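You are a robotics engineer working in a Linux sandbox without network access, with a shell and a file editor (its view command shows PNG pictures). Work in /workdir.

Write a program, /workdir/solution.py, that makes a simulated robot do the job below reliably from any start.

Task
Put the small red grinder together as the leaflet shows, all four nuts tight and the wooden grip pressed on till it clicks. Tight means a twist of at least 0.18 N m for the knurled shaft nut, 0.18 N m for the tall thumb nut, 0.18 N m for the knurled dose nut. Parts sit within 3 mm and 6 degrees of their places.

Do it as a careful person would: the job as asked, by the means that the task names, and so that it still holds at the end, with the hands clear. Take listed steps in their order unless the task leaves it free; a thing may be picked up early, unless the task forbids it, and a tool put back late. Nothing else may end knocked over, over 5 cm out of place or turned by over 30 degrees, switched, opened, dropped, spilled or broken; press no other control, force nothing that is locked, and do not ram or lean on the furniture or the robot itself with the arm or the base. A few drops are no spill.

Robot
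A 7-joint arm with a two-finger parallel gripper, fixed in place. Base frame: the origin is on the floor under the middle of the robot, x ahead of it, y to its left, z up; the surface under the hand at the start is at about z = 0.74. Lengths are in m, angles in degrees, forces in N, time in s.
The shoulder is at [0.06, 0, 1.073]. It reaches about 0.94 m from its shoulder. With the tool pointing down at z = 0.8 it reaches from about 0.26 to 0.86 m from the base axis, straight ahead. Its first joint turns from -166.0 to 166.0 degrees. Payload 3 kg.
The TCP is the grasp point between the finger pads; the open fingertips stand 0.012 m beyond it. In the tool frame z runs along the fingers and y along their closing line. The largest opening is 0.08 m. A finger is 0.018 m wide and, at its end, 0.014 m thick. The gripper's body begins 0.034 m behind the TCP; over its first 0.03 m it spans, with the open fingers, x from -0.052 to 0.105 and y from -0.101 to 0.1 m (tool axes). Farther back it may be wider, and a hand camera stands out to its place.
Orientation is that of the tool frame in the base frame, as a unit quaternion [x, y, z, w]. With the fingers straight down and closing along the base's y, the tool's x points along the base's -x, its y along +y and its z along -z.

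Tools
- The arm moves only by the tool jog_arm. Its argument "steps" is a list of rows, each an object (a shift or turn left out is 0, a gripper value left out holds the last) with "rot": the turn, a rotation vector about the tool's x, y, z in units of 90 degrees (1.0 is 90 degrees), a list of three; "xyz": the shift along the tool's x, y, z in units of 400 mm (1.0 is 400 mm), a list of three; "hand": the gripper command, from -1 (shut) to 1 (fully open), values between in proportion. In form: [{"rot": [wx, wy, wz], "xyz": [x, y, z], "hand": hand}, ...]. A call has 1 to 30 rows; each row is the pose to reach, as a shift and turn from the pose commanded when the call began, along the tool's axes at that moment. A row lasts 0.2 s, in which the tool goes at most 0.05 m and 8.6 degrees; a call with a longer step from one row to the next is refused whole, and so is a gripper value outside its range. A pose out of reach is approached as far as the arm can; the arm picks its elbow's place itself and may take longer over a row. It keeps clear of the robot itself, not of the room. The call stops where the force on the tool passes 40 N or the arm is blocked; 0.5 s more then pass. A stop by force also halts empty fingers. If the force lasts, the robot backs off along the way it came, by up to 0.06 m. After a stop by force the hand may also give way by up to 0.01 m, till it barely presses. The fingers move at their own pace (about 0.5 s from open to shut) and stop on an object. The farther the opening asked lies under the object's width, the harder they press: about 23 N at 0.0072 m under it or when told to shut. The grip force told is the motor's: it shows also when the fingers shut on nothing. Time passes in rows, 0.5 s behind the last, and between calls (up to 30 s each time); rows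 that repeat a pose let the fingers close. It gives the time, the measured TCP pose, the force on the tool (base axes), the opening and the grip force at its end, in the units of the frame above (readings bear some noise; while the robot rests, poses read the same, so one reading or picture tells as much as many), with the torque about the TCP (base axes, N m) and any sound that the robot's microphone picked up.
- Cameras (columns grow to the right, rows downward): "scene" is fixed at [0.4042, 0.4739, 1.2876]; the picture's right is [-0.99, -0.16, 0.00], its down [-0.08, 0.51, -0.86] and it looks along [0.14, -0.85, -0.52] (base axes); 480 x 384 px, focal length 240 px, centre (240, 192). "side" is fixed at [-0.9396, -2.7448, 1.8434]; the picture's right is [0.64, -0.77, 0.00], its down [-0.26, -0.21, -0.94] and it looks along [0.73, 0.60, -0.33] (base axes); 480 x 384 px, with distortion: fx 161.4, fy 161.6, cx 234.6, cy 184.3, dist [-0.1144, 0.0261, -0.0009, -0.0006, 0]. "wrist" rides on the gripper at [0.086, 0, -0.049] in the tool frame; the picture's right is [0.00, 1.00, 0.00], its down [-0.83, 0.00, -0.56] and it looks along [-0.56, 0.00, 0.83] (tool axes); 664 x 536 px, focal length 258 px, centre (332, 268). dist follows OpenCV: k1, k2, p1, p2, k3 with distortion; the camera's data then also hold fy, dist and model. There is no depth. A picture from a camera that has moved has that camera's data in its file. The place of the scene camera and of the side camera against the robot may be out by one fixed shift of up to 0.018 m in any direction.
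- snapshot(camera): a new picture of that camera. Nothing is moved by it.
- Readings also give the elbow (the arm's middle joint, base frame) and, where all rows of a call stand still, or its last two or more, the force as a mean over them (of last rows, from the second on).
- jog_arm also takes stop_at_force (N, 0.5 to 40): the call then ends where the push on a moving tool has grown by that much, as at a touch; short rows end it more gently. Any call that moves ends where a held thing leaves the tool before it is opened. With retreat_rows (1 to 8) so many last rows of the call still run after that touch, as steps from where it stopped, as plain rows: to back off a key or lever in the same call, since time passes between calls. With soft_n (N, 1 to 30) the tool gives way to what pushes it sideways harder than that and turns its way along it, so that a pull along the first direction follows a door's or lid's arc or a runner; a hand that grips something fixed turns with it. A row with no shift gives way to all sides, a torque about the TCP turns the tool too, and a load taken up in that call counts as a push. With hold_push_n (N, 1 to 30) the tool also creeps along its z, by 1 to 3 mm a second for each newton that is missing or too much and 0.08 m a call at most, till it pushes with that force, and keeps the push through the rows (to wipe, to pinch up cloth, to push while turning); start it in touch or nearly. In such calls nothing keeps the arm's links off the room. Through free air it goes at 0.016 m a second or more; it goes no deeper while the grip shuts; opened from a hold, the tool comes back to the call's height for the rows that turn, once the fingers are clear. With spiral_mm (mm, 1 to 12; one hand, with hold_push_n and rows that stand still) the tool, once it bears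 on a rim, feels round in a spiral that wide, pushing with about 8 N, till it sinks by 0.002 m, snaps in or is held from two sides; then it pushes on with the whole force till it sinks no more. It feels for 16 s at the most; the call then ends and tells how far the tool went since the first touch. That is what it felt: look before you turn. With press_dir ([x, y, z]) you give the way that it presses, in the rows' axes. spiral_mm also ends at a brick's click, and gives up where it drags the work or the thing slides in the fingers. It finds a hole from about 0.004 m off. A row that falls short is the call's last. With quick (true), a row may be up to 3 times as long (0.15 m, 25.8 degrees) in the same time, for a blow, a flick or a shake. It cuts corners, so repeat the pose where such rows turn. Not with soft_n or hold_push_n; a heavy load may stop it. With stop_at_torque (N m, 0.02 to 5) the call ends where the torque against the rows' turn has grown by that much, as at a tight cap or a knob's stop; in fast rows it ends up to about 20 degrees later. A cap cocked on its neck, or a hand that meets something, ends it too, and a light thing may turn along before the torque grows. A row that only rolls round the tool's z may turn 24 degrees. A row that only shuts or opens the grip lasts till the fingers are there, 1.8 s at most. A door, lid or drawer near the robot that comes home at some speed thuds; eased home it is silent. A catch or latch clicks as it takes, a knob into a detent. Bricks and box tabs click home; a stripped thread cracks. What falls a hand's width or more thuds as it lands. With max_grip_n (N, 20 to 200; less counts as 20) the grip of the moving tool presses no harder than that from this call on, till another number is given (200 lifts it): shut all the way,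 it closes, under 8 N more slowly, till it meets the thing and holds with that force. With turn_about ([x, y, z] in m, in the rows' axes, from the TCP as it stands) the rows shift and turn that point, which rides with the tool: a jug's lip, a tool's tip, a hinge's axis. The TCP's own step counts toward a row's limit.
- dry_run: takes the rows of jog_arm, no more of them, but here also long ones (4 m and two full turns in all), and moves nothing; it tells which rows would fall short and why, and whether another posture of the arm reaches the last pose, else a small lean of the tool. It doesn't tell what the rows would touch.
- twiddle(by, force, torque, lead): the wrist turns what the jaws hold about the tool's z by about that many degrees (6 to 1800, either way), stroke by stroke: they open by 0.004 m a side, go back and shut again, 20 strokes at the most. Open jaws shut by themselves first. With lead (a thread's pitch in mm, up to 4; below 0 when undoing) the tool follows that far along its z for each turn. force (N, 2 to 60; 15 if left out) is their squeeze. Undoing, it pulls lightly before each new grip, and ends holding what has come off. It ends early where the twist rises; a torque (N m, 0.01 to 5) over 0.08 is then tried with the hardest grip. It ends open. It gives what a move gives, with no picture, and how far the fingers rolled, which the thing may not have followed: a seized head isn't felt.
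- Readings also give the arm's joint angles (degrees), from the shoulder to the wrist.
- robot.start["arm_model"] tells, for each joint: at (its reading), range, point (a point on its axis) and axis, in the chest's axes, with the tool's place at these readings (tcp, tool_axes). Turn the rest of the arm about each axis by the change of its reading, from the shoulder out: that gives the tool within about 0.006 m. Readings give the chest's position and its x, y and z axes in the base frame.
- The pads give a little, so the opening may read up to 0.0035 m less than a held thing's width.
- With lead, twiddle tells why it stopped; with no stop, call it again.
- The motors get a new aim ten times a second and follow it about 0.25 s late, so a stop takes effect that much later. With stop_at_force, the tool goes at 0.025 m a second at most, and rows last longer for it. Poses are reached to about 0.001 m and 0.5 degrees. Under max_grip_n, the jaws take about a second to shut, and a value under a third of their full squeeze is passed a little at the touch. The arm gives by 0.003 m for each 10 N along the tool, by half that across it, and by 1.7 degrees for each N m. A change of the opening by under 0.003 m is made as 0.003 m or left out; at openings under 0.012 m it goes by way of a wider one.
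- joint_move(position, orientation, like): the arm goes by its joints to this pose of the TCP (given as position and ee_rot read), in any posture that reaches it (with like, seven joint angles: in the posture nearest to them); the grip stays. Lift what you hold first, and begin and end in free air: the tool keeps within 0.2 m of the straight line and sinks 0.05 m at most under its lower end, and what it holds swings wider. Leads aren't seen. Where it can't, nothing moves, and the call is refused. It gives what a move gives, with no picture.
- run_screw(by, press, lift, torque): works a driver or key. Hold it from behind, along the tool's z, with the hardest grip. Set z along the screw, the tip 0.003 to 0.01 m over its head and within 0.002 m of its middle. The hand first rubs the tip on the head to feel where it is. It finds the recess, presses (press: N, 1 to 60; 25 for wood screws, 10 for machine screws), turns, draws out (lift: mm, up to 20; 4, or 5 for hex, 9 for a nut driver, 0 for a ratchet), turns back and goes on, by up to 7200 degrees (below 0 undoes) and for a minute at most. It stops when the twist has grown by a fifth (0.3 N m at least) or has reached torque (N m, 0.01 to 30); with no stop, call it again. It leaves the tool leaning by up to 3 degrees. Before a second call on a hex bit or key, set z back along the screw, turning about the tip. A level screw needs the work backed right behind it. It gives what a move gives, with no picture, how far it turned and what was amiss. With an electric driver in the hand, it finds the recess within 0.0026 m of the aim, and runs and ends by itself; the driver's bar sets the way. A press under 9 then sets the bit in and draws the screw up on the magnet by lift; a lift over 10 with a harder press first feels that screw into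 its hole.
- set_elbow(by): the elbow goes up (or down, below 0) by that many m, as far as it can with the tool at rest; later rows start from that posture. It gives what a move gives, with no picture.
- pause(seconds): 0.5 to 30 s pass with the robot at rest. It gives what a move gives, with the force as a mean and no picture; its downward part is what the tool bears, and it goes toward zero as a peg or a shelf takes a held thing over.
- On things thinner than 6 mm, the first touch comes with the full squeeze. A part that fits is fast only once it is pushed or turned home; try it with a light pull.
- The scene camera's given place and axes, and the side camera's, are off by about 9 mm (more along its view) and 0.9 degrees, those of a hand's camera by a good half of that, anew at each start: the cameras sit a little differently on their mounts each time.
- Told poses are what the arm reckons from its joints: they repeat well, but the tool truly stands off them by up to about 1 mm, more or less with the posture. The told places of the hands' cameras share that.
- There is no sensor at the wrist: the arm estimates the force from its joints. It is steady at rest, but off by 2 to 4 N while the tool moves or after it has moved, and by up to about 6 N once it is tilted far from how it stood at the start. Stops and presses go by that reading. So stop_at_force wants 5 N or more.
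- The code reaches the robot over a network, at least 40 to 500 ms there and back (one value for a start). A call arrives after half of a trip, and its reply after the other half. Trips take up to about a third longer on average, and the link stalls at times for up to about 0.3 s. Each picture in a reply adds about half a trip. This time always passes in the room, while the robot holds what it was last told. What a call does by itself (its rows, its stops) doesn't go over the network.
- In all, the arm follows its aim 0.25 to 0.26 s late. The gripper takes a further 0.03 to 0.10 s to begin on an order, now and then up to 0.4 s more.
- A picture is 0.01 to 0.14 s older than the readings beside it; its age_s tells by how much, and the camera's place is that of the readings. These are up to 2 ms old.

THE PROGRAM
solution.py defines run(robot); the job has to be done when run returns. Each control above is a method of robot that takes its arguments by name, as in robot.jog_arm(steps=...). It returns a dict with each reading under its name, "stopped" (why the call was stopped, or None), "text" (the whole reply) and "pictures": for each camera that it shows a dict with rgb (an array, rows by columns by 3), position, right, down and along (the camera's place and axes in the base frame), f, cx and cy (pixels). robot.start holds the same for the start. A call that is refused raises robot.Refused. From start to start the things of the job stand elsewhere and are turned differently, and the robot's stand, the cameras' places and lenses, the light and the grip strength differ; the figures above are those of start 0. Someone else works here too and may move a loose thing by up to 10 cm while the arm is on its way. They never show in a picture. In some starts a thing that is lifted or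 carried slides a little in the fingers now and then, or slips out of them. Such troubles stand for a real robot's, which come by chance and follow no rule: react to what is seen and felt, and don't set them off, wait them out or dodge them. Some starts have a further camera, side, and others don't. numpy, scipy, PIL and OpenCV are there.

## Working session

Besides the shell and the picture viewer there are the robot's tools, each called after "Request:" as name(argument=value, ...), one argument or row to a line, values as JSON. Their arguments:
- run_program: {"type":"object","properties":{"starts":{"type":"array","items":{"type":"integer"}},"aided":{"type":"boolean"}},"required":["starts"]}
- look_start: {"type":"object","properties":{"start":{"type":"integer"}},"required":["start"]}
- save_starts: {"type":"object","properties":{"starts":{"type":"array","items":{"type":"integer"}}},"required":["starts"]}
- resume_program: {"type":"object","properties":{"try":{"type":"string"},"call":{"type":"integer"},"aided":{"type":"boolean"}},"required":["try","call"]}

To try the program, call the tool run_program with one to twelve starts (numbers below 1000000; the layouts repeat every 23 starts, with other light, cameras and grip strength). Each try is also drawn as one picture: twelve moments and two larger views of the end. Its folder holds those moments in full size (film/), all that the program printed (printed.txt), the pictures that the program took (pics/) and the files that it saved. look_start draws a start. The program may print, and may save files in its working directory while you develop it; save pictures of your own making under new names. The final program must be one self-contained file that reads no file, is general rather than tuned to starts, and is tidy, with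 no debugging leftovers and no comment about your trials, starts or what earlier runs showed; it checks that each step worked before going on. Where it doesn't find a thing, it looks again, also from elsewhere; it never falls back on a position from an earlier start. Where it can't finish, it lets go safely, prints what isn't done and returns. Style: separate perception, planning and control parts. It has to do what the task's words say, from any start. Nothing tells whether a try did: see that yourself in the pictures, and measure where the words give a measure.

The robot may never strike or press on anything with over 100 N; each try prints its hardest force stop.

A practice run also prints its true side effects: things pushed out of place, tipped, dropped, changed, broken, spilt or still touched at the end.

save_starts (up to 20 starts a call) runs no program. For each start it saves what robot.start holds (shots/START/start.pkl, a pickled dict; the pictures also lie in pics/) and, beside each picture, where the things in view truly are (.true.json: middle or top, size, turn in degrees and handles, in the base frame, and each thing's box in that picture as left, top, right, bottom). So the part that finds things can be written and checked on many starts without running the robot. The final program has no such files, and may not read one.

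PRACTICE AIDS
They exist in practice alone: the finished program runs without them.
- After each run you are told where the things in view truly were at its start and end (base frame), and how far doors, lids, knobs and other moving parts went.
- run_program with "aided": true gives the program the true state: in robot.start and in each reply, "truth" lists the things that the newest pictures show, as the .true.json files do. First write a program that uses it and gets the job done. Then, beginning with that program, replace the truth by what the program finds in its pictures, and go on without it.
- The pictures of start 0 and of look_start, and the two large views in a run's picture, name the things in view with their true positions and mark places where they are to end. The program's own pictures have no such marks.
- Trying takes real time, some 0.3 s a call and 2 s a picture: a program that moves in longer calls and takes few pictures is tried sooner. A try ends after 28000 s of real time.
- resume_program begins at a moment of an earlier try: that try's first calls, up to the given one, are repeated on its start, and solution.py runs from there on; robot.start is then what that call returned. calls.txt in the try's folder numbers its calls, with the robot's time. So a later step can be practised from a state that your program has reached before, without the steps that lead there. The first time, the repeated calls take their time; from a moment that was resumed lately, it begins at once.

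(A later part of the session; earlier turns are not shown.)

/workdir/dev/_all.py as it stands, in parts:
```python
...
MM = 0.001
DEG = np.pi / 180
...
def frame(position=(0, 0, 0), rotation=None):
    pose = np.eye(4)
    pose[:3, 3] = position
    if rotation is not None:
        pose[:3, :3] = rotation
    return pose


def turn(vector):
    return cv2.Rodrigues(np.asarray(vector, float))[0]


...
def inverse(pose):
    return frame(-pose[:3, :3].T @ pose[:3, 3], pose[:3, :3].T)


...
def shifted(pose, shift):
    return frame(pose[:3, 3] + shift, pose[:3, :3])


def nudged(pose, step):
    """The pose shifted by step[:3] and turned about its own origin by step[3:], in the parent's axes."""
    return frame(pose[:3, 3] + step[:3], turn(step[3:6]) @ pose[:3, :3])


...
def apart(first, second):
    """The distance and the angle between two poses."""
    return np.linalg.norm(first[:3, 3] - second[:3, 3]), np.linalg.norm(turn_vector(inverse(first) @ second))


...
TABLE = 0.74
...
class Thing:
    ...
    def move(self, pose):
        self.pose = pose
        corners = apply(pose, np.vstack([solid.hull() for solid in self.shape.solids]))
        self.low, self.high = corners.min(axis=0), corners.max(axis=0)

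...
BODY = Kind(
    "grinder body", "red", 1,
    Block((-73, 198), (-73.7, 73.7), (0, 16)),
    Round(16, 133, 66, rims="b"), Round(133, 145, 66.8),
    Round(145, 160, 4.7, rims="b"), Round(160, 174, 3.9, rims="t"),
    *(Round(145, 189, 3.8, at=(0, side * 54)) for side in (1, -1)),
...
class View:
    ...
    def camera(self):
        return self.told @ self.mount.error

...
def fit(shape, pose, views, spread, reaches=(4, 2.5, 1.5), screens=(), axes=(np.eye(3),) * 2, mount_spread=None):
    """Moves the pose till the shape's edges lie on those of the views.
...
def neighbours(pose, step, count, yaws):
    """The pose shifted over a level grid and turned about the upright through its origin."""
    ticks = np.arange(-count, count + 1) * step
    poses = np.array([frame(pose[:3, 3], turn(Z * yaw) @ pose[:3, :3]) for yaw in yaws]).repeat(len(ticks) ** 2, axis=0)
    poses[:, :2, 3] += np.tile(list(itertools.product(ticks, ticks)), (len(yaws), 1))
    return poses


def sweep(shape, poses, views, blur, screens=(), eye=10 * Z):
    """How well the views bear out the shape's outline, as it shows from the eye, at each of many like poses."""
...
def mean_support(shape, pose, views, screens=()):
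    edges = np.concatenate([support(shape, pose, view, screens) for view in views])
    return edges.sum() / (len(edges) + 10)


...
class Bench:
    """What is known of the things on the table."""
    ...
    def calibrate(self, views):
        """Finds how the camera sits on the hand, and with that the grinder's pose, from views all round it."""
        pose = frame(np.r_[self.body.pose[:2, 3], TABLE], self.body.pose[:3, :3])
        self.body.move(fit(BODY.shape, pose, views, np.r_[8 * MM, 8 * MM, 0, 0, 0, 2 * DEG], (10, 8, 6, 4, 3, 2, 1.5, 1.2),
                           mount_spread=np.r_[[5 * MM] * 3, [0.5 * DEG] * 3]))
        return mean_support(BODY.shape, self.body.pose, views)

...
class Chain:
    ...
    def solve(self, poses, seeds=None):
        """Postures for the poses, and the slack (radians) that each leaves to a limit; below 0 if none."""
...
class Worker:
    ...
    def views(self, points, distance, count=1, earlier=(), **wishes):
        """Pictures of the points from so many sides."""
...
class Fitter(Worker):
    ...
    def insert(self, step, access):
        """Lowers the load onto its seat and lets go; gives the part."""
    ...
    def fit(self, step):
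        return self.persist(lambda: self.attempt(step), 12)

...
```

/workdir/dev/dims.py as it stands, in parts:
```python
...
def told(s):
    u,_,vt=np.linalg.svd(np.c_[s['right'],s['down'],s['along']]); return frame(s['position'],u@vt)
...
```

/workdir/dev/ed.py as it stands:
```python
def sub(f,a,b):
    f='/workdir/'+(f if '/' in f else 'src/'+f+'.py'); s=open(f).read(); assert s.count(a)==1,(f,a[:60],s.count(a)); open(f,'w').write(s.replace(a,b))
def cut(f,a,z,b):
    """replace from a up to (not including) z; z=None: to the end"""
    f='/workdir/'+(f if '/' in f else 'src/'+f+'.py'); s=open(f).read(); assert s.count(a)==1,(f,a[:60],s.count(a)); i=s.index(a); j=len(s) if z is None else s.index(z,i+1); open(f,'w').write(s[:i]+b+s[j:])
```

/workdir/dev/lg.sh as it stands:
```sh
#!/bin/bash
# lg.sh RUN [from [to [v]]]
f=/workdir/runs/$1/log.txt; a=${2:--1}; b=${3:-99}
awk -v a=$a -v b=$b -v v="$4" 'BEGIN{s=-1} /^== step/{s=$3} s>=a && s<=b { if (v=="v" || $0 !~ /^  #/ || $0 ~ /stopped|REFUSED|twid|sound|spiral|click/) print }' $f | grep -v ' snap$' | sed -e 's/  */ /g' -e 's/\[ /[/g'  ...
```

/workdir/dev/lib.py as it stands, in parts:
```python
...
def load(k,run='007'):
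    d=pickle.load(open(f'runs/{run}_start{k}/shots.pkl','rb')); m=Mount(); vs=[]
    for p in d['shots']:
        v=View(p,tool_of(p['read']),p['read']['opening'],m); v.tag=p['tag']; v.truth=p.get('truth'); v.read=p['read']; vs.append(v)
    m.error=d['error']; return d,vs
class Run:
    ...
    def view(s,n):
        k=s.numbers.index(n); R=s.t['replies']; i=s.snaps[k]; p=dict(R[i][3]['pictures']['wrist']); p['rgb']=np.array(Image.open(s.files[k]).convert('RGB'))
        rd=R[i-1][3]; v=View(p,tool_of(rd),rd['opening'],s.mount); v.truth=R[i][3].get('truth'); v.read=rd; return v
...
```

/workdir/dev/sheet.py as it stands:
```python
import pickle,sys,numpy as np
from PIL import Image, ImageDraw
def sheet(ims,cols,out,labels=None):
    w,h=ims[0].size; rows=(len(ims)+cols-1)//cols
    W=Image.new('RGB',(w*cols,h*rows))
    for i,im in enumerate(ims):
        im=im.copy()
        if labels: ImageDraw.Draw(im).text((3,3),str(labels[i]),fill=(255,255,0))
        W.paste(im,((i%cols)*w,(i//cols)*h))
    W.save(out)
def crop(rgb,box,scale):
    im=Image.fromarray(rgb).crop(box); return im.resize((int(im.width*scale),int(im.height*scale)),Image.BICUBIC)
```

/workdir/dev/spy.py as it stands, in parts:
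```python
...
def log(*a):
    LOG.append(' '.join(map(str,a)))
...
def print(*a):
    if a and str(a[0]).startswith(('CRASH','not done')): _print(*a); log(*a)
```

View /workdir/v/a.png

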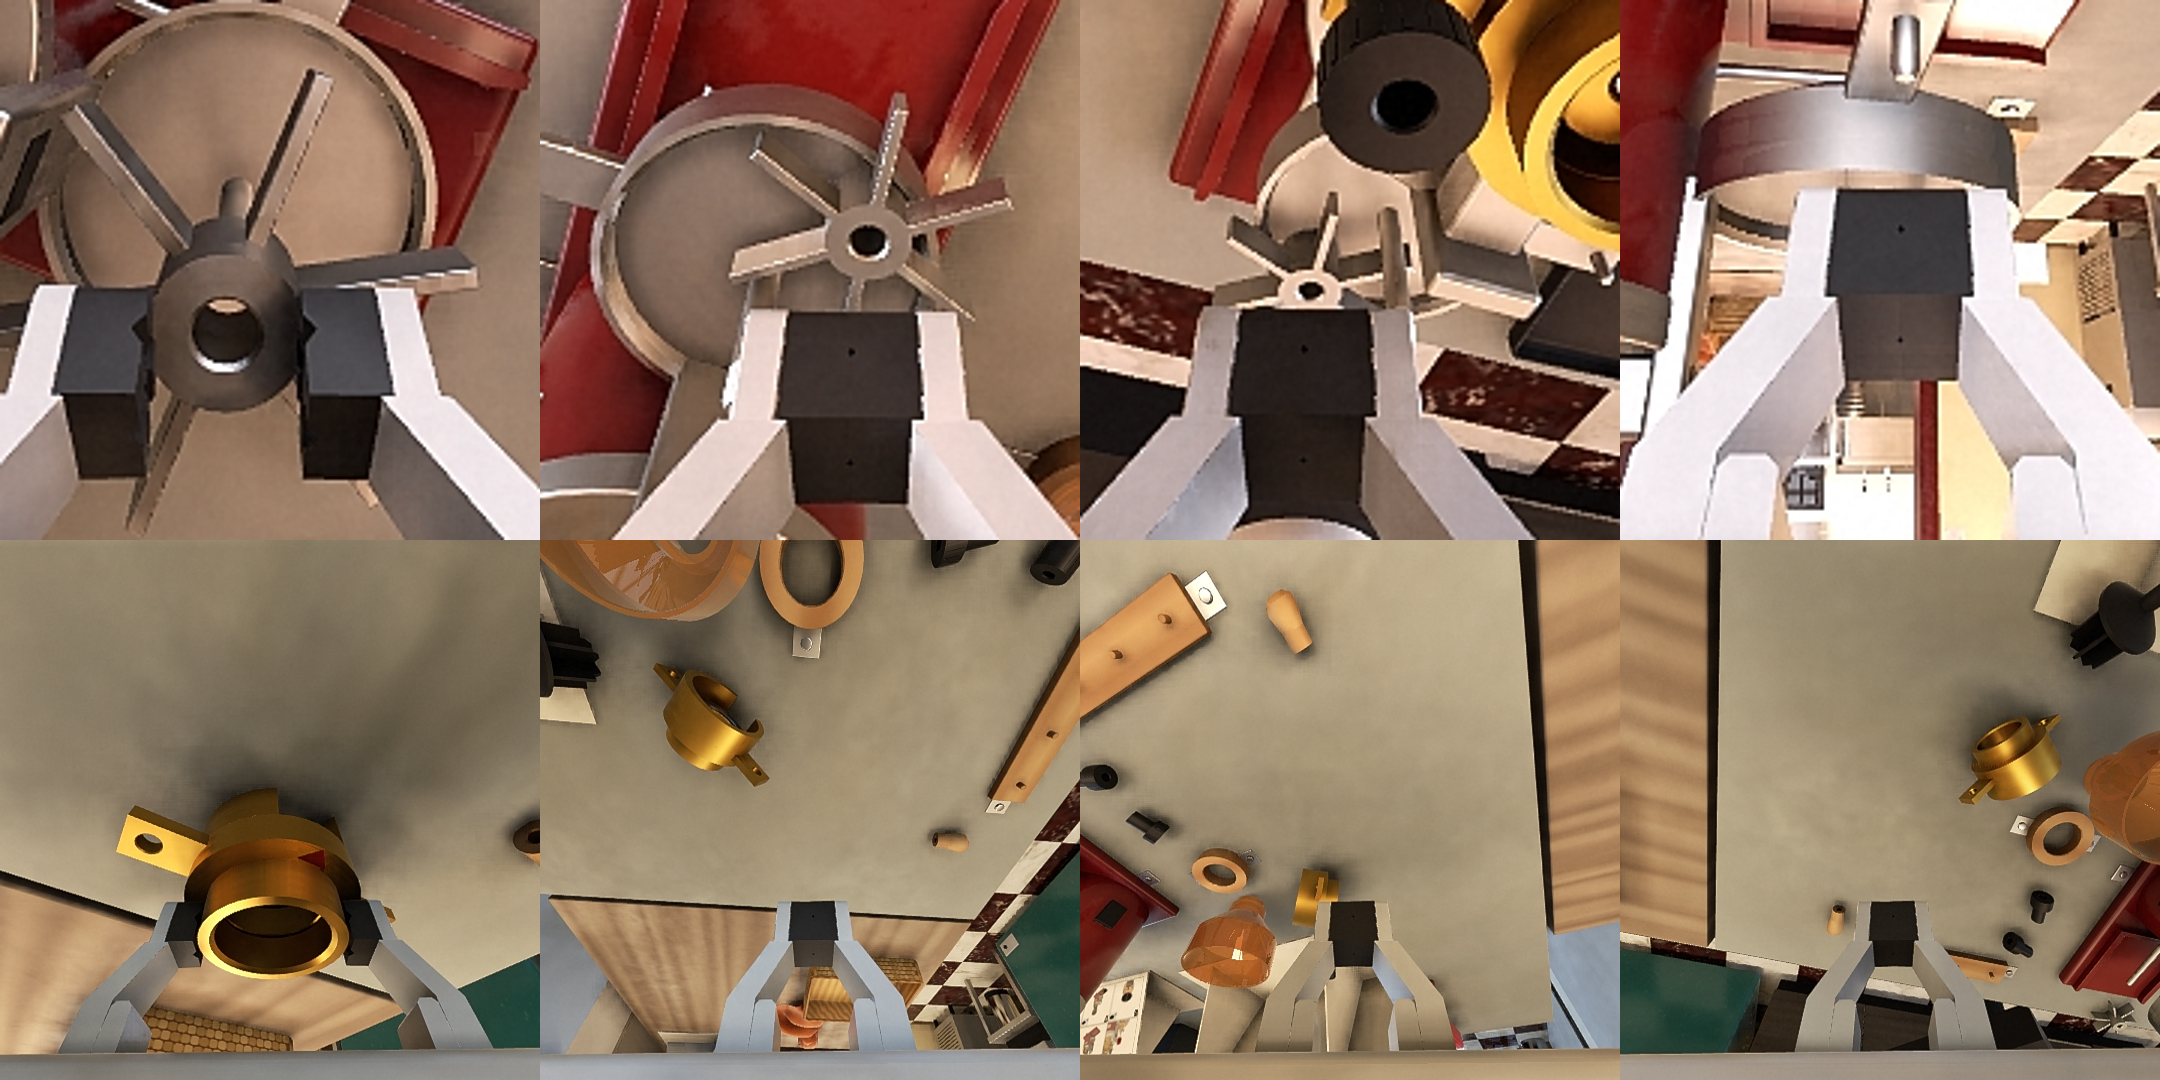

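```bash
cd /workdir && grep -H "left the tool" runs/0*/log.txt | sed 's/  */ /g; s/the commanded.*//' | cut -c1-220; echo; W=200 dev/lg.sh 015_start29 5 5 v | grep -v "^ #.* l[0-9]* F.* o0.0 .*\]$" | head -90
```

```text
runs/014_start1/log.txt: #562 jog_[22] t1580 [ 96.7 45. 201.3] l0 F[-0.4 0. -0.4] o0.0 g14 q[ 30 8 12 129 -3 43 -28] heard: thud stopped in row 21: the held thing left the tool; 
runs/015_start25/log.txt: #165 jog_[18] t269 [ 49.6 -230.6 225.9] l4 F[ 0.2 -2. 1.2] o0.0 g18 q[ 84 14 -4 116 -4 50 -86] heard: thud stopped in row 7: the held thing left the tool; 
runs/015_start29/log.txt: #331 jog_[7, 12] t826 [ -56.1 -435.2 76.2] l20 F[-0.6 -2.6 -0.3] o5.1 g0 q[34 70 -3 51 3 40 0] stopped in row 7: the held thing left the tool; 
runs/015_start29/log.txt: #882 jog_[27] t2386 [142.8 438.8 327.6] l0 F[-0.9 -1.2 1.3] o0.0 g22 q[-30 23 -10 88 4 70 -48] heard: thud stopped in row 14: the held thing left the tool; 
runs/015_start30/log.txt: #383 jog_[30] t1254 [129.5 -18.8 227.7] l16 F[-0.4 -1.2 -3.4] o0.0 g22 q[ 8 -6 14 142 -20 47 -32] stopped in row 11: the held thing left the tool; 
runs/015_start34/log.txt: #236 jog_[24] t546 [ -12.6 -402.6 283.7] l0 F[ 0.1 -1.5 0. ] o0.0 g23 q[ 79 43 7 62 -5 75 -61] heard: thud stopped in row 12: the held thing left the tool; 

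== step 5 burr housing (call 313)
 #314 [14] t797 [-14.8 -407. 213.2] l0 F[0.1 -1.6 0.1] o26.6 g0 q[32 63 0 37 0 80 -7]
 #315 [2] t798 [-15. -406.9 173.1] l0 F[-0.4 -1.5 -0.1] o26.6 g0 q[32 63 0 43 0 74 -8]
 #318 [10] t803 [-70.1 -334.2 140.8] l24 F[-0.4 -0.5 0.9] o26.6 g0 q[12 66 20 48 6 64 -83]
 plan 0s burr housing direct 1.0 [c0.5 lean20 w54 o67 at[-56.7 -435.8 25.6] q[33 73 0 49 0 38 2]] -> [c0.5 lean20 w54 o67 at[0. 0. 172.] q[-5 35 3 87 16 70 -130]]
 #321 [1] h67 t807 [-70.8 -333.4 140.1] l24 F[-0.2 -1.1 1.3] o66.6 g0 q[12 66 20 48 6 64 -83]
 #322 [13] t810 [-56.5 -435.4 150.7] l20 F[-0.1 -1.9 1.2] o66.6 g0 q[34 62 -3 55 3 44 0]
 #323 [13, 8] t814 [-56.2 -435.3 89.6] l20 F[-0.5 -0.7 1.2] o66.6 g0 q[34 68 -3 53 3 40 0]
 confirm burr housing True s0.96 n3 d[-0.2 0. 0.2] r[0. 0. 0.1] TRUTH off[0.1 -0.8 -0.6] tilt0 yaw-90
 #326 [1] t817 [-55.6 -434.4 82.1] l20 F[-0.8 -1.4 2.5] o66.6 g0 q[34 69 -3 52 3 40 0]
 #327 [11, 6.0] t820 [-55.9 -434.8 50.] l20 F[-0.8 -2.8 1.4] o66.6 g0 q[34 73 -3 48 3 39 0]
 #328 [1] h0 t822 [-55.9 -434.9 50.2] l20 F[-1.1 -3.2 1.6] o53.8 g29 q[34 73 -3 48 3 39 0]
 grip burr housing s0.72 n723 o53.8 d[-0. -0.8 0.4] r[0. -0.1 0.2] TRUTH off[0.5 -0.4 -0.2] tilt0 yaw-90
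 #331 [7, 12] t826 [-56.1 -435.2 76.2] l20 F[-0.6 -2.6 -0.3] o5.1 g0 q[34 70 -3 51 3 40 0] stopped in row 7: the held thing left the tool; the commanded pose is now the measured one
 SETBACK the burr housing has slipped
 SETBACK the burr housing cannot be placed as it is held
 SETBACK the burr housing has slipped
 search 0.5 1s found [] missing ['burr housing']
 search 0.5 0s found ['burr housing[-58 -435 25]'] missing []
 search 0.3 0s found [] missing []
 plan 0s burr housing direct 1.1 [c0.5 lean20 w54 o67 at[-59.2 -434.1 25.2] q[32 74 0 48 0 39 0]] -> [c0.5 lean20 w54 o67 at[0. 0. 172.] q[-5 35 3 87 16 70 -130]]
 #380 [1] h67 t906 [-74. -328.8 139.1] l24 F[-0.1 -1.4 -0.4] o66.9 g0 q[12 67 19 46 8 65 -84]
 #381 [13] t910 [-57.6 -433.6 149.3] l20 F[-1.6 -1.8 1.3] o66.9 g0 q[34 61 -4 55 4 44 -2]
 #382 [12, 8] t913 [-58.9 -433.2 89.7] l20 F[-1. -2.5 1.8] o66.9 g0 q[34 68 -3 52 4 40 -2]
 confirm burr housing True s0.96 n3 d[-0.3 -0. 0.2] r[0. 0.1 0.1] TRUTH off[-0.3 -0.5 -0.4] tilt0 yaw-89
 #385 [1] t916 [-59.2 -433.3 82.4] l20 F[-0.6 -2.2 1.5] o66.9 g0 q[34 69 -3 51 4 40 -2]
 #386 [11, 6.0] t919 [-59.1 -432.8 50.9] l20 F[0.2 -1.8 1.4] o66.9 g0 q[34 74 -3 46 4 40 -2]
 #387 [1] h0 t921 [-59. -432.9 50.9] l20 F[-0.2 -2.3 2.2] o53.8 g29 q[34 74 -3 46 4 40 -2]
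 grip burr housing s0.73 n712 o53.8 d[-0.3 -0.7 0.1] r[0.1 -0.2 0.6] TRUTH off[0.5 -0.4 -0.4] tilt0 yaw-89
 #390 [7, 12] t925 [-57.9 -433. 75.3] l20 F[-0.9 -3.2 -1.5] o53.8 g29 q[34 70 -3 50 4 40 -2]
 #391 [22] t930 [1.8 0.4 275.3] l20 F[0.6 -1. -2.2] o53.8 g29 q[-12 30 11 84 11 77 -126]
 #392 [8, 8] t933 [1.1 1.6 236.] l20 F[0.7 -0.8 -1.3] o53.8 g29 q[-10 32 9 86 12 73 -127]
 track s0.80 SLID d[0.2 -0. 1.9] r[0.7 -0.4 1.8] TRUTH off[0.1 0.9 -0.7] tilt1 yaw-4
 #395 [1] t936 [-0.7 1.1 230.] l20 F[0.4 -1.3 -2.3] o53.8 g29 q[-10 33 9 86 12 73 -129]
 #396 [17, 6.0] t940 [-0.3 1. 199.5] l20 F[-0.9 -1.2 2.9] o53.8 g29 q[-10 35 9 87 11 70 -130]
 #397 [1] h67 t942 [-0.2 0.9 199.6] l20 F[0.9 -1.4 -0.5] o66.6 g0 q[-10 35 9 87 11 70 -130]
 #398 [9, 12] t945 [0.2 1. 230.2] l20 F[0.6 -1.6 0.3] o66.6 g0 q[-10 33 10 86 11 73 -129]
 #399 [10] t948 [29.8 43.3 277.7] l12 F[-0.6 -2.5 -0.9] o66.6 g0 q[-4 15 0 108 14 52 -73]
 #402 [12] t954 [48.7 -19.4 277.8] l12 F[-0.8 -1.3 1.3] o66.6 g0 q[13 10 -9 117 -6 42 29]
 inspect burr housing s0.70 d[0.3 0.3 0.2] r[0. -0.2 -0.4] TRUTH off[0.1 0. -0.2] tilt0 yaw-1
```

```bash
cd /workdir
cat > dev/t_cal.py <<'E'
from lib import *
import re
def cases():
    for d in sorted(glob.glob('runs/01[45]_start*')):
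        run=os.path.basename(d); r=Run(run); L=open(d+'/log.txt').read().split('\n'); snaps=[]
        for l in L:
            m=re.match(r'\s+#(\d+) snap',l)
            if m: snaps.append(int(m[1]))
            if ' calib ' in l: yield run,r,snaps[-5:],l
rng=np.random.default_rng(0)
for run,r,ns,l in cases():
    good=r.mount.error.copy(); out=[]
    for trial in range(4):
        vs=[r.view(n) for n in ns]
        extra=np.eye(4) if trial==0 else frame(rng.normal(size=3)*[3.5,3.5,8]*MM,turn(rng.normal(size=3)*0.4*DEG))
        if trial:
            for v in vs: v.told=v.told@good@inverse(extra)
        want=extra if trial else good
        r.mount.error=np.eye(4)
        b=Bench(nudged(r.body,np.r_[rng.normal(size=2)*7*MM,0,0,0,rng.normal()*1.5*DEG])); t=time.time()
        s=b.calibrate(vs); out.append(f"{s:.2f}/{apart(want,r.mount.error)[0]*1000:4.1f}/{apart(b.body.pose,r.body)[0]*1000:3.1f}")
    print(run,l[7:12],*out,f'{time.time()-t:.1f}s'); r.mount.error=good
E
python3 dev/t_cal.py
```

```text
014_start0 s0.71 0.71/ 0.0/0.0 0.71/ 0.2/0.0 0.71/ 0.0/0.0 0.71/ 0.0/0.0 0.9s
014_start1 s0.67 0.67/ 1.5/0.4 0.67/ 0.2/0.1 0.67/ 0.6/0.2 0.67/ 0.6/0.2 0.8s
014_start2 s0.68 0.68/ 0.0/0.0 0.68/ 0.3/0.1 0.35/13.3/3.5 0.68/ 0.5/0.1 0.9s
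014_start3 s0.70 0.71/ 0.0/0.0 0.71/ 0.0/0.0 0.70/ 0.3/0.1 0.71/ 0.2/0.1 0.8s
014_start4 s0.66 0.66/ 0.1/0.0 0.66/ 0.2/0.1 0.23/ 9.6/9.9 0.66/ 0.2/0.0 0.8s
014_start5 s0.70 0.70/ 0.0/0.0 0.32/ 8.1/6.8 0.70/ 1.1/0.1 0.70/ 0.4/0.1 0.9s
014_start6 s0.68 0.69/ 0.0/0.0 0.69/ 0.8/0.2 0.69/ 0.3/0.1 0.69/ 0.3/0.1 0.8s
014_start7 s0.69 0.40/ 6.4/2.2 0.28/13.0/9.1 0.69/ 0.1/0.0 0.23/10.0/10.7 0.8s
015_start23 s0.32 0.63/ 0.9/0.5 0.63/ 1.9/0.9 0.42/ 9.9/3.8 0.63/ 1.5/0.7 0.8s
015_start23 s0.46 0.11/15.3/16.2 0.66/ 1.0/0.1 0.24/12.2/3.9 0.66/ 1.1/0.1 0.9s
015_start23 s0.66 0.57/ 0.9/1.0 0.48/ 4.2/1.8 0.66/ 0.4/0.2 0.66/ 0.3/0.1 0.9s
015_start25 s0.40 0.64/ 4.7/2.4 0.65/ 2.6/2.0 0.65/ 2.3/1.9 0.65/ 2.4/1.9 0.9s
015_start25 s0.52 0.24/10.2/9.8 0.66/ 1.9/2.0 0.66/ 1.9/2.0 0.66/ 1.8/2.0 0.9s
015_start27 s0.71 0.71/ 0.0/0.0 0.71/ 0.4/0.1 0.71/ 0.4/0.2 0.71/ 0.4/0.1 0.9s
015_start28 s0.65 0.65/ 0.1/0.0 0.17/11.3/12.8 0.66/ 0.7/0.4 0.65/ 0.1/0.0 0.9s
015_start29 s0.68 0.68/ 0.0/0.0 0.68/ 0.2/0.1 0.68/ 0.1/0.0 0.13/ 5.6/20.4 0.8s
015_start30 s0.70 0.70/ 0.1/0.0 0.70/ 0.4/0.1 0.70/ 0.4/0.1 0.70/ 0.0/0.0 0.8s
015_start31 s0.70 0.70/ 0.1/0.0 0.70/ 0.2/0.0 0.70/ 0.1/0.1 0.70/ 0.0/0.0 0.9s
015_start32 s0.66 0.66/ 0.0/0.0 0.66/ 0.0/0.0 0.66/ 0.3/0.1 0.66/ 0.2/0.0 0.9s
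015_start33 s0.64 0.64/ 0.3/0.1 0.64/ 1.6/0.4 0.64/ 0.9/0.2 0.32/ 5.0/5.3 0.9s
015_start34 s0.71 0.70/ 0.4/0.1 0.70/ 1.0/0.2 0.70/ 0.8/0.1 0.70/ 0.7/0.1 1.0s
```

```bash
cd /workdir && python3 - <<'E'
import sys; sys.path.insert(0,'dev')
from ed import *
cut('d_know','''        pose = frame(np.r_[self.body.pose[:2, 3], TABLE], self.body.pose[:3, :3])
''','''        return mean_support(BODY.shape, self.body.pose, views)''','''        pose, mount = frame(np.r_[self.body.pose[:2, 3], TABLE], self.body.pose[:3, :3]), views[0].mount
        guesses = np.vstack([neighbours(shifted(pose, lift * Z), 4 * MM, 8, np.radians([-3, 0, 3]))
                             for lift in np.arange(-20, 21, 4) * MM])
        seen = np.array([guesses[sweep(BODY.shape, guesses, [view], 4 * MM, eye=view.camera[:3, 3]).argmax()] for view in views])
        slopes = np.array([np.c_[X, Y, -view.camera[:3, :3]] for view in views])
        offsets, trust = seen[:, :3, 3] - pose[:3, 3], np.ones(len(views))
        for _ in range(8):
            weighted = np.vstack(slopes * trust[:, None, None]).T
            shifts = np.linalg.solve(weighted @ np.vstack(slopes) + 0.02 * np.eye(5), weighted @ offsets.ravel())
            trust = 1 / (1 + np.sum((slopes @ shifts - offsets) ** 2, axis=1) / (5 * MM) ** 2)
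        pose = shifted(pose, np.r_[shifts[:2], 0])
        mount.error = mount.error @ frame(shifts[2:])
        for reaches in ((8, 6, 4, 3, 2), (4, 3, 2, 1.5, 1.2)):
            pose = fit(BODY.shape, pose, views, np.r_[5 * MM, 5 * MM, 0, 0, 0, 2 * DEG], reaches,
                       mount_spread=np.r_[[4 * MM] * 3, [0.5 * DEG] * 3])
        self.body.move(pose)
''')
E
python3 dev/t_cal.py
```

```text
014_start0 s0.71 0.71/ 0.0/0.0 0.71/ 0.1/0.0 0.71/ 0.0/0.0 0.71/ 0.1/0.0 1.3s
014_start1 s0.67 0.67/ 0.5/0.1 0.67/ 0.4/0.1 0.67/ 0.6/0.2 0.67/ 0.7/0.2 1.4s
014_start2 s0.68 0.68/ 0.4/0.1 0.68/ 0.4/0.1 0.68/ 0.4/0.1 0.68/ 0.5/0.2 1.3s
014_start3 s0.70 0.71/ 0.0/0.0 0.71/ 0.0/0.0 0.71/ 0.0/0.0 0.71/ 0.0/0.0 1.4s
014_start4 s0.66 0.66/ 0.5/0.1 0.66/ 0.5/0.1 0.66/ 0.5/0.1 0.66/ 0.5/0.1 1.4s
014_start5 s0.70 0.70/ 0.2/0.1 0.70/ 0.3/0.1 0.70/ 0.3/0.1 0.70/ 0.3/0.1 1.3s
014_start6 s0.68 0.69/ 0.4/0.1 0.69/ 0.7/0.2 0.69/ 0.5/0.1 0.69/ 0.5/0.1 1.3s
014_start7 s0.69 0.69/ 0.4/0.1 0.69/ 0.4/0.2 0.69/ 0.4/0.1 0.69/ 0.4/0.2 1.3s
015_start23 s0.32 0.63/ 1.6/0.8 0.63/ 2.1/0.9 0.63/ 1.7/0.8 0.63/ 1.9/0.9 1.4s
015_start23 s0.46 0.66/ 1.0/0.1 0.66/ 1.0/0.1 0.66/ 1.0/0.1 0.66/ 1.0/0.1 1.5s
015_start23 s0.66 0.66/ 0.4/0.2 0.66/ 0.4/0.2 0.66/ 0.5/0.2 0.66/ 0.4/0.2 1.3s
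015_start25 s0.40 0.65/ 2.5/2.0 0.65/ 2.6/2.0 0.65/ 2.5/2.0 0.65/ 2.6/2.0 1.4s
015_start25 s0.52 0.66/ 2.1/2.2 0.66/ 2.1/2.2 0.66/ 2.0/2.2 0.66/ 2.1/2.2 1.4s
015_start27 s0.71 0.71/ 0.2/0.1 0.71/ 0.3/0.1 0.71/ 0.3/0.1 0.71/ 0.3/0.1 1.3s
015_start28 s0.65 0.65/ 0.5/0.2 0.65/ 0.5/0.2 0.66/ 0.7/0.3 0.65/ 0.4/0.2 1.4s
015_start29 s0.68 0.68/ 0.2/0.0 0.68/ 0.1/0.0 0.68/ 0.2/0.0 0.68/ 0.1/0.0 1.3s
015_start30 s0.70 0.70/ 0.1/0.0 0.70/ 0.1/0.0 0.70/ 0.1/0.0 0.70/ 0.1/0.0 1.3s
015_start31 s0.70 0.70/ 0.3/0.1 0.70/ 0.6/0.2 0.70/ 0.7/0.2 0.70/ 0.5/0.2 1.2s
015_start32 s0.66 0.66/ 0.1/0.0 0.66/ 0.1/0.0 0.66/ 0.1/0.0 0.66/ 0.0/0.0 1.4s
015_start33 s0.64 0.64/ 0.5/0.1 0.64/ 1.1/0.2 0.64/ 0.7/0.2 0.64/ 1.4/0.3 1.4s
015_start34 s0.71 0.70/ 0.8/0.2 0.70/ 1.2/0.3 0.70/ 1.1/0.2 0.70/ 0.7/0.2 1.4s
```

```bash
cd /workdir && cat dev/st.py; python3 dev/st.py 015; grep -h "confirm .* False" runs/01[45]*/log.txt | sed 's/  */ /g' | cut -c1-60 | sort | uniq -c | sort -rn | head -20
```

```text
import sys,collections,re,glob,numpy as np
D=collections.defaultdict(list)
for f in sorted(sum((glob.glob(f'runs/{a}*/log.txt') for a in sys.argv[1:]),[])):
    for l in open(f):
        m=re.match(r' inspect (.*?) s(-?[0-9.]+) d\[(.*?)\] r\[(.*?)\]',l)
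        if m: D[m[1]].append([float(m[2])]+list(map(float,m[3].split()))+list(map(float,m[4].split())))
for k,v in D.items():
    v=np.array(v); f=lambda x:' '.join(f'{a:.1f}' for a in np.sort(x)[-4:])
    print(f'{k:13s} n{len(v):3d} s',np.sort(v[:,0])[:3],f'{np.median(v[:,0]):.2f} | xy',f(np.hypot(v[:,1],v[:,2])),f'| z {np.median(v[:,3]):.1f}:',f(abs(v[:,3])),'| tilt',f(np.hypot(v[:,4],v[:,5])),'| yaw',f(abs(v[:,6])))
burr carrier  n 15 s [0.35 0.37 0.41] 0.46 | xy 0.6 0.7 0.7 0.9 | z 0.4: 0.9 1.0 1.1 1.4 | tilt 1.1 1.1 1.7 2.1 | yaw 4.7 6.2 6.4 9.6
burr ring     n  9 s [0.64 0.65 0.67] 0.70 | xy 0.8 0.9 1.1 1.1 | z 0.1: 0.3 0.4 0.6 0.7 | tilt 0.6 0.8 1.0 1.6 | yaw 0.0 0.0 0.0 0.0
shaft nut     n 18 s [0.5  0.54 0.58] 0.67 | xy 0.4 0.4 0.8 0.8 | z 0.2: 0.6 0.7 0.8 0.8 | tilt 1.3 1.3 1.3 1.4 | yaw 0.0 0.0 0.0 0.0
spring        n 19 s [0.48 0.48 0.49] 0.58 | xy 1.4 1.9 2.1 2.7 | z -0.2: 0.5 0.6 0.6 1.1 | tilt 1.2 1.4 1.5 1.6 | yaw 0.0 0.0 0.0 0.0
burr housing  n  8 s [0.61 0.62 0.66] 0.70 | xy 0.6 0.8 0.8 0.9 | z 0.3: 0.3 0.3 0.4 0.6 | tilt 0.3 0.5 0.9 1.0 | yaw 0.3 0.4 0.4 0.5
thumb nut     n 32 s [0.63 0.64 0.66] 0.73 | xy 1.5 1.5 2.0 2.1 | z 0.1: 0.7 0.8 0.8 1.1 | tilt 1.6 1.6 1.9 1.9 | yaw 0.0 0.0 0.0 0.0
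doser star    n  7 s [0.5  0.56 0.57] 0.58 | xy 0.6 0.9 0.9 1.4 | z -0.1: 0.3 0.7 1.2 1.5 | tilt 0.3 0.6 0.7 0.9 | yaw 0.2 1.3 2.4 4.7
dose plate    n  7 s [0.57 0.62 0.68] 0.70 | xy 0.6 0.7 0.7 0.7 | z 0.1: 0.2 0.2 0.6 1.2 | tilt 0.4 0.5 0.9 1.4 | yaw 0.0 0.0 0.0 0.0
sweeper       n  7 s [0.66 0.68 0.68] 0.69 | xy 0.7 0.7 0.7 0.7 | z 0.2: 0.2 0.2 0.3 0.5 | tilt 0.9 0.9 1.0 2.0 | yaw 0.3 0.5 0.9 4.2
dose nut      n 14 s [0.73 0.74 0.75] 0.78 | xy 0.5 0.6 0.6 1.0 | z 0.2: 0.7 0.8 0.8 0.9 | tilt 1.1 1.3 1.7 1.7 | yaw 0.0 0.0 0.0 0.0
doser glass   n 13 s [0.53 0.61 0.61] 0.71 | xy 0.9 1.0 1.4 1.6 | z 0.1: 0.5 0.8 1.7 3.4 | tilt 0.7 0.9 1.3 2.0 | yaw 1.9 2.2 4.1 4.6
wooden grip   n 19 s [0.57 0.59 0.59] 0.66 | xy 0.9 0.9 0.9 1.3 | z 0.5: 2.1 2.1 2.5 2.8 | tilt 0.9 1.0 1.1 1.1 | yaw 0.0 0.0 0.0 0.0
small lid     n 12 s [0.59 0.62 0.65] 0.70 | xy 0.6 1.2 1.2 1.3 | z 0.0: 0.3 0.4 0.4 0.5 | tilt 0.4 0.5 0.7 0.8 | yaw 0.0 0.0 0.0 0.0
hopper        n 13 s [0.47 0.53 0.53] 0.60 | xy 1.4 1.5 2.3 2.6 | z 0.4: 0.5 2.7 3.0 3.9 | tilt 0.7 1.1 1.1 2.1 | yaw 0.0 0.0 0.0 0.0
finger guard  n  7 s [0.69 0.69 0.71] 0.74 | xy 1.2 1.4 1.6 1.9 | z 0.0: 0.2 0.3 0.3 0.5 | tilt 0.7 0.9 1.1 1.4 | yaw 0.0 0.0 0.0 0.0
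large lid     n 12 s [0.72 0.73 0.74] 0.79 | xy 0.8 1.1 1.2 1.3 | z 0.2: 0.5 1.0 1.3 1.6 | tilt 0.5 0.6 0.6 0.6 | yaw 0.0 0.0 0.0 0.0
grounds tray  n 15 s [0.69 0.73 0.74] 0.78 | xy 2.2 2.4 3.1 3.7 | z -1.2: 2.7 2.7 2.9 3.5 | tilt 2.2 3.8 4.6 4.7 | yaw 0.8 1.2 1.6 2.9
      6  confirm large lid False s0.18 n2 d[0. 0. 0.] r[0. 0. 0.] TR
      4  confirm large lid False s0.20 n2 d[0. 0. 0.] r[0. 0. 0.] TR
      2  confirm large lid False s0.19 n2 d[0. 0. 0.] r[0. 0. 0.] TR
      1  confirm thumb nut False s0.18 n2 d[0. 0. 0.] r[0. 0. 0.] TR
      1  confirm spring False s0.26 n2 d[0. 0. 0.] r[0. 0. 0.] TRUTH
      1  confirm spring False s0.00 n2 d[0. 0. 0.] r[0. 0. 0.] 
      1  confirm spring False s0.00 n1 d[0. 0. 0.] r[0. 0. 0.] 
      1  confirm small lid False s0.03 n2 d[0. 0. 0.] r[0. 0. 0.] 
      1  confirm small lid False s0.03 n1 d[0. 0. 0.] r[0. 0. 0.] 
      1  confirm hopper False s0.24 n2 d[0. 0. 0.] r[0. 0. 0.] TRUTH
      1  confirm hopper False s0.23 n2 d[0. 0. 0.] r[0. 0. 0.] TRUTH
      1  confirm burr ring False s-0.00 n2 d[0. 0. 0.] r[0. 0. 0.] 
      1  confirm burr ring False s-0.00 n1 d[0. 0. 0.] r[0. 0. 0.] 
```

```bash
cd /workdir && W=250 dev/lg.sh 015_start32 18 18 v | head -50; python3 - <<'E'
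import pickle
t=pickle.load(open('/workdir/runs/015_start32/trace.pkl','rb'))
import collections,re
c=collections.Counter()
import glob
for f in glob.glob('/workdir/runs/01[45]*/trace.pkl'):
    for r in pickle.load(open(f,'rb'))['replies']:
        if isinstance(r[3],dict):
            for l in r[3]['text'].split('\n'):
                k=l.split(':')[0]
                if k not in ('time','position','ee_rot','force','ft_torque','opening','grasp_force','joint angles','elbow','chest position','chest axes','truth','mean force','stops so far'):
                    c[r[1]+' | '+re.sub(r'-?[0-9.]+','#',l)[:230]]+=1
        else: c['REFUSED '+r[3][:200]]+=1
for k,v in c.most_common(40): print(v,k)
E
```

```text
== step 18 grounds tray (call 888)
 #889 [9] t2343 [167.7 157. 175.] l24 F[0.6 0.6 -0.4] o29.4 g0 q[20 -18 5 162 3 60 1]
 #892 [22] t2349 [26.7 219.6 154.2] l24 F[0.4 1.6 -0.1] o29.4 g0 q[15 3 -12 142 12 58 -165]
 plan 0s grounds tray direct 6.2 [c4.0 lean5 w2 o16 at[179.5 164. 3.1] q[45 18 -2 178 5 -21 39]] -> [c2.2 lean5 w2 o16S at[176. 0. 23.8] q[72 16 -14 159 -11 3 71]]
 #895 [1] h15 t2352 [26.9 219.3 154.2] l24 F[0.7 1.5 -0.2] o15.5 g0 q[15 3 -12 142 12 58 -165]
 #896 [24, 12] t2359 [27.4 219.1 249.] l24 F[1.3 0.9 -1.4] o15.5 g0 q[15 -8 -11 138 8 72 -161]
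 SETBACK there is no free way
 #897 [3] t2361 [28.4 220. 153.8] l24 F[0.3 0.2 -0.3] o15.5 g0 q[15 3 -11 142 12 58 -165]
 #900 [26] t2368 [168.6 156.4 173.8] l24 F[0.7 1. 0.4] o15.5 g0 q[17 -19 8 162 4 60 1]
 plan 0s grounds tray direct 6.2 [c4.0 lean5 w2 o16 at[179.5 164. 3.3] q[45 18 -2 178 5 -21 39]] -> [c2.2 lean5 w2 o16S at[176. 0. 23.8] q[72 16 -14 159 -11 3 71]]
 #903 [1] h15 t2371 [168.4 156.4 173.8] l24 F[0.6 1. 0.3] o15.5 g0 q[17 -18 8 162 4 60 0]
 #904 [20] t2378 [219.8 116. 50.9] l5 F[2.4 0.2 -0.1] o15.5 g0 q[88 10 -25 168 102 0 -38]
 #905 set_[0.01] t2379 [219.9 115.8 50.7] l5 F[2.4 0.3 0.] o15.5 g0 q[88 10 -24 168 102 0 -38]
 posture [88 10 -24 168 102 0 -38] planned [45 18 -2 178 5 -21 39] crowding [0. 0.]
 confirm grounds tray True s0.83 n3 d[0.7 -0.2 0.9] r[-0.2 -1.3 -0.1] TRUTH off[-6.4 0.3 5.1] tilt0 yaw-358
 #908 [1] t2382 [221.1 117.8 42.3] l5 F[3.1 -1.1 -0.8] o15.5 g0 q[89 14 -25 166 108 1 -43]
 #909 [10, 6.0] t2385 [221. 117.6 16.9] l4 F[1.6 -0.5 -0.4] o15.5 g0 q[92 22 -28 162 118 7 -53] stopped in row 10 (force)
 SETBACK something is in the way to the grounds tray
 #910 [1] h15 t2386 [221. 117.5 16.9] l4 F[1.5 -0.6 -0.4] o15.5 g0 q[92 22 -28 162 118 7 -53]
 #911 [9, 12] t2388 [221.2 118.2 49.7] l4 F[0.8 -0.6 -1.2] o15.5 g0 q[87 10 -23 169 98 0 -34]
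 #912 [30] t2393 [223.5 -11.1 154.5] l5 F[1.9 -1.5 -0.8] o15.5 g0 q[4 14 56 137 164 -33 -110] out of reach, approached as far as the arm can: row 6 (row 6: joint 5, 6 at its end (1 is at the shoulder); short by 0.034 m and 1.0 degrees)
 #913 [4] t2394 [275.3 -36.5 166.4] l6 F[1.9 -1.8 -0.9] o15.5 g0 q[18 9 55 139 158 -33 -117]
 #914 set_[0.02] t2395 [275.2 -36.3 166.4] l6 F[1.9 -1.6 -0.8] o15.5 g0 q[18 9 56 139 159 -33 -117] out of reach, approached as far as the arm can: row 1
 #915 [5] t2397 [319.6 -13.9 17.] l6 F[1.9 -0.4 -0.2] o15.5 g0 q[94 23 -4 152 118 -4 -56]
 SETBACK the arm was stopped on its way
 #916 [1] t2398 [319.1 -13.9 17.1] l6 F[1.8 -0.5 -0.4] o15.5 g0 q[94 23 -4 152 118 -4 -56]
 #917 set_[0.05] t2399 [319.1 -13.9 17.1] l6 F[1.9 -0.6 -0.4] o15.5 g0 q[94 23 -4 152 118 -4 -56] out of reach, approached as far as the arm can: row 1
 SETBACK the arm was stopped on its way
 #918 [1] t2400 [319.1 -13.9 17.1] l6 F[1.9 -0.5 -0.4] o15.5 g0 q[94 23 -4 152 118 -4 -56]
 #919 set_[0.05] t2401 [319.1 -13.9 17.1] l6 F[1.9 -0.6 -0.3] o15.5 g0 q[94 23 -4 152 118 -4 -56] out of reach, approached as far as the arm can: row 1
 SETBACK the arm was stopped on its way
 #920 [1] t2402 [319.1 -13.9 17.1] l6 F[1.9 -0.6 -0.4] o15.5 g0 q[94 23 -4 152 118 -4 -56]
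 #921 set_[0.05] t2404 [319.1 -13.9 17.1] l6 F[1.9 -0.6 -0.3] o15.5 g0 q[94 23 -4 152 118 -4 -56] out of reach, approached as far as the arm can: row 1
 SETBACK the arm was stopped on its way
 #922 [1] t2405 [319.1 -13.9 17.1] l6 F[1.9 -0.6 -0.4] o15.5 g0 q[94 23 -4 152 118 -4 -56]
 #923 set_[0.05] t2406 [319.1 -13.9 17.1] l6 F[1.9 -0.6 -0.3] o15.5 g0 q[94 23 -4 152 118 -4 -56] out of reach, approached as far as the arm can: row 1
 SETBACK the arm was stopped on its way
 #924 [1] t2407 [319.1 -13.9 17.1] l6 F[1.9 -0.6 -0.4] o15.5 g0 q[94 23 -4 152 118 -4 -56]
 #925 set_[0.05] t2408 [319.1 -13.9 17.1] l6 F[1.9 -0.6 -0.3] o15.5 g0 q[94 23 -4 152 118 -4 -56] out of reach, approached as far as the arm can: row 1
 SETBACK the arm was stopped on its way
 #926 [1] t2409 [319.1 -13.9 17.1] l6 F[1.9 -0.6 -0.4] o15.5 g0 q[94 23 -4 152 118 -4 -56]
 #927 set_[0.05] t2410 [319.1 -13.9 17.1] l6 F[1.9 -0.6 -0.4] o15.5 g0 q[94 23 -4 152 118 -4 -56] out of reach, approached as far as the arm can: row 1
 SETBACK the arm was stopped on its way
 #928 [1] t2411 [319.1 -13.9 17.1] l6 F[1.8 -0.6 -0.3] o15.5 g0 q[94 23 -4 152 118 -4 -56]
 #929 set_[0.05] t2412 [319.1 -13.9 17.1] l6 F[1.9 -0.6 -0.3] o15.5 g0 q[94 23 -4 152 118 -4 -56] out of reach, approached as far as the arm can: row 1
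 SETBACK the arm was stopped on its way
ABORT
hardest []
7358 jog_arm | joints allow a turn about the tool's z of: [#, #]
2985 snapshot | taken
404 jog_arm | stopped in row #: the force on the tool changed by as much as was asked; the commanded pose now lies on the row's line, as far along as the tool got
148 twiddle | fingers rolled: #
148 twiddle | strokes: #
75 jog_arm | the tool went since the first touch: [#, #, #]
50 jog_arm | stopped in row #: it sank and bears again, or is held from two sides; the commanded pose is now the measured one
49 twiddle | stopped: the twist at the wrist rose to the torque asked for
10 jog_arm | heard: snap
9 set_elbow | out of reach, approached as far as the arm can: row #
6 jog_arm | stopped in row #: the held thing left the tool; the commanded pose is now the measured one
4 jog_arm | heard: thud
3 jog_arm | the forearm leant on something, up to # N
2 jog_arm | stopped in row #: the force on the tool passed its limit at # N (the readings are from after the stop); the commanded pose is now the measured one
1 jog_arm | out of reach, approached as far as the arm can: row # (row #: joint #, # at its end (# is at the shoulder); short by # m and # degrees)
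1 pause | the forearm leant on something, up to # N
```

```bash
cd /workdir && grep -H "leant\|passed its limit" runs/01[45]*/log.txt | sed 's/  */ /g' | cut -c1-250; grep -A12 "passed its limit" runs/015*/log.txt | head -5; python3 - <<'E'
import sys; sys.path.insert(0,'dev')
from lib import *
import collections
# distribution of real postures
Q=[]
for f in glob.glob('runs/015*/trace.pkl'):
    for r in pickle.load(open(f,'rb'))['replies']:
        if isinstance(r[3],dict) and 'joint angles' in r[3]: Q.append([int(f.split('start')[1][:2]),r[0]]+list(r[3]['joint angles']))
Q=np.array(Q)
for k in np.unique(Q[:,0]):
    q=Q[Q[:,0]==k]; print(int(k),'q4max',q[:,5].max(),'q5',q[:,6].min(),q[:,6].max(),'q6min',q[:,7].min(),'|q3|',abs(q[:,4]).max(), 'n(q6<10)',(q[:,7]<10).sum())
E
```

```text
runs/014_start0/log.txt: #371 jog_[3, 8, 4] t850 [ -2.5 -1.1 206.6] l4 F[ 3.1 1. -1.4] o53.8 g23 q[-15 9 -17 128 9 41 -22] the tool went since the first touch: [0.0016, -0.0011, -0.0028] stopped in row 3: the force on the tool passed its limit at 40 
runs/014_start1/log.txt: #493 jog_[1] h0 t1447 [-153.9 -64.8 21.1] l1 F[-1.5 1.2 0.8] o20.0 g24 q[ 55 76 -11 42 12 64 26] stopped in row 1: the force on the tool passed its limit at 40 N (the readings are from after the stop); the commanded pose is n
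runs/015_start29/log.txt: #67 jog_[9, 6.0] t150 [-141. 34.7 33.4] l5 F[-0.3 -1.1 -0.2] o28.8 g0 q[ -8 73 14 47 -16 56 -176] the forearm leant on something, up to 5 N
runs/015_start29/log.txt: #68 jog_[1] h0 t151 [-141.6 34.5 33.6] l5 F[-0.1 -1.2 -0.1] o16.6 g30 q[ -8 74 14 46 -16 56 -176] the forearm leant on something, up to 6 N
runs/015_start29/log.txt: #71 jog_[7, 12] t156 [-140.5 34.9 57.5] l5 F[ 1. -1.2 -0.5] o16.6 g28 q[ -8 70 15 50 -16 57 -176] the forearm leant on something, up to 11 N
23 q4max 167.4 q5 -103.7 65.4 q6min 1.8 |q3| 58.4 n(q6<10) 10
25 q4max 165.9 q5 -75.3 121.1 q6min 3.4 |q3| 111.0 n(q6<10) 17
27 q4max 167.1 q5 -51.7 74.1 q6min -32.5 |q3| 148.9 n(q6<10) 20
28 q4max 159.2 q5 -35.2 14.2 q6min 5.2 |q3| 33.5 n(q6<10) 7
29 q4max 165.3 q5 -68.8 45.9 q6min -27.8 |q3| 44.0 n(q6<10) 43
30 q4max 161.7 q5 -45.4 84.4 q6min 17.2 |q3| 40.5 n(q6<10) 0
31 q4max 168.5 q5 -52.6 55.8 q6min -25.0 |q3| 81.7 n(q6<10) 21
32 q4max 173.3 q5 -99.3 163.7 q6min -33.0 |q3| 162.7 n(q6<10) 42
33 q4max 159.8 q5 -40.6 57.2 q6min -18.5 |q3| 52.6 n(q6<10) 17
34 q4max 153.2 q5 -25.3 26.6 q6min 15.0 |q3| 48.8 n(q6<10) 0
```

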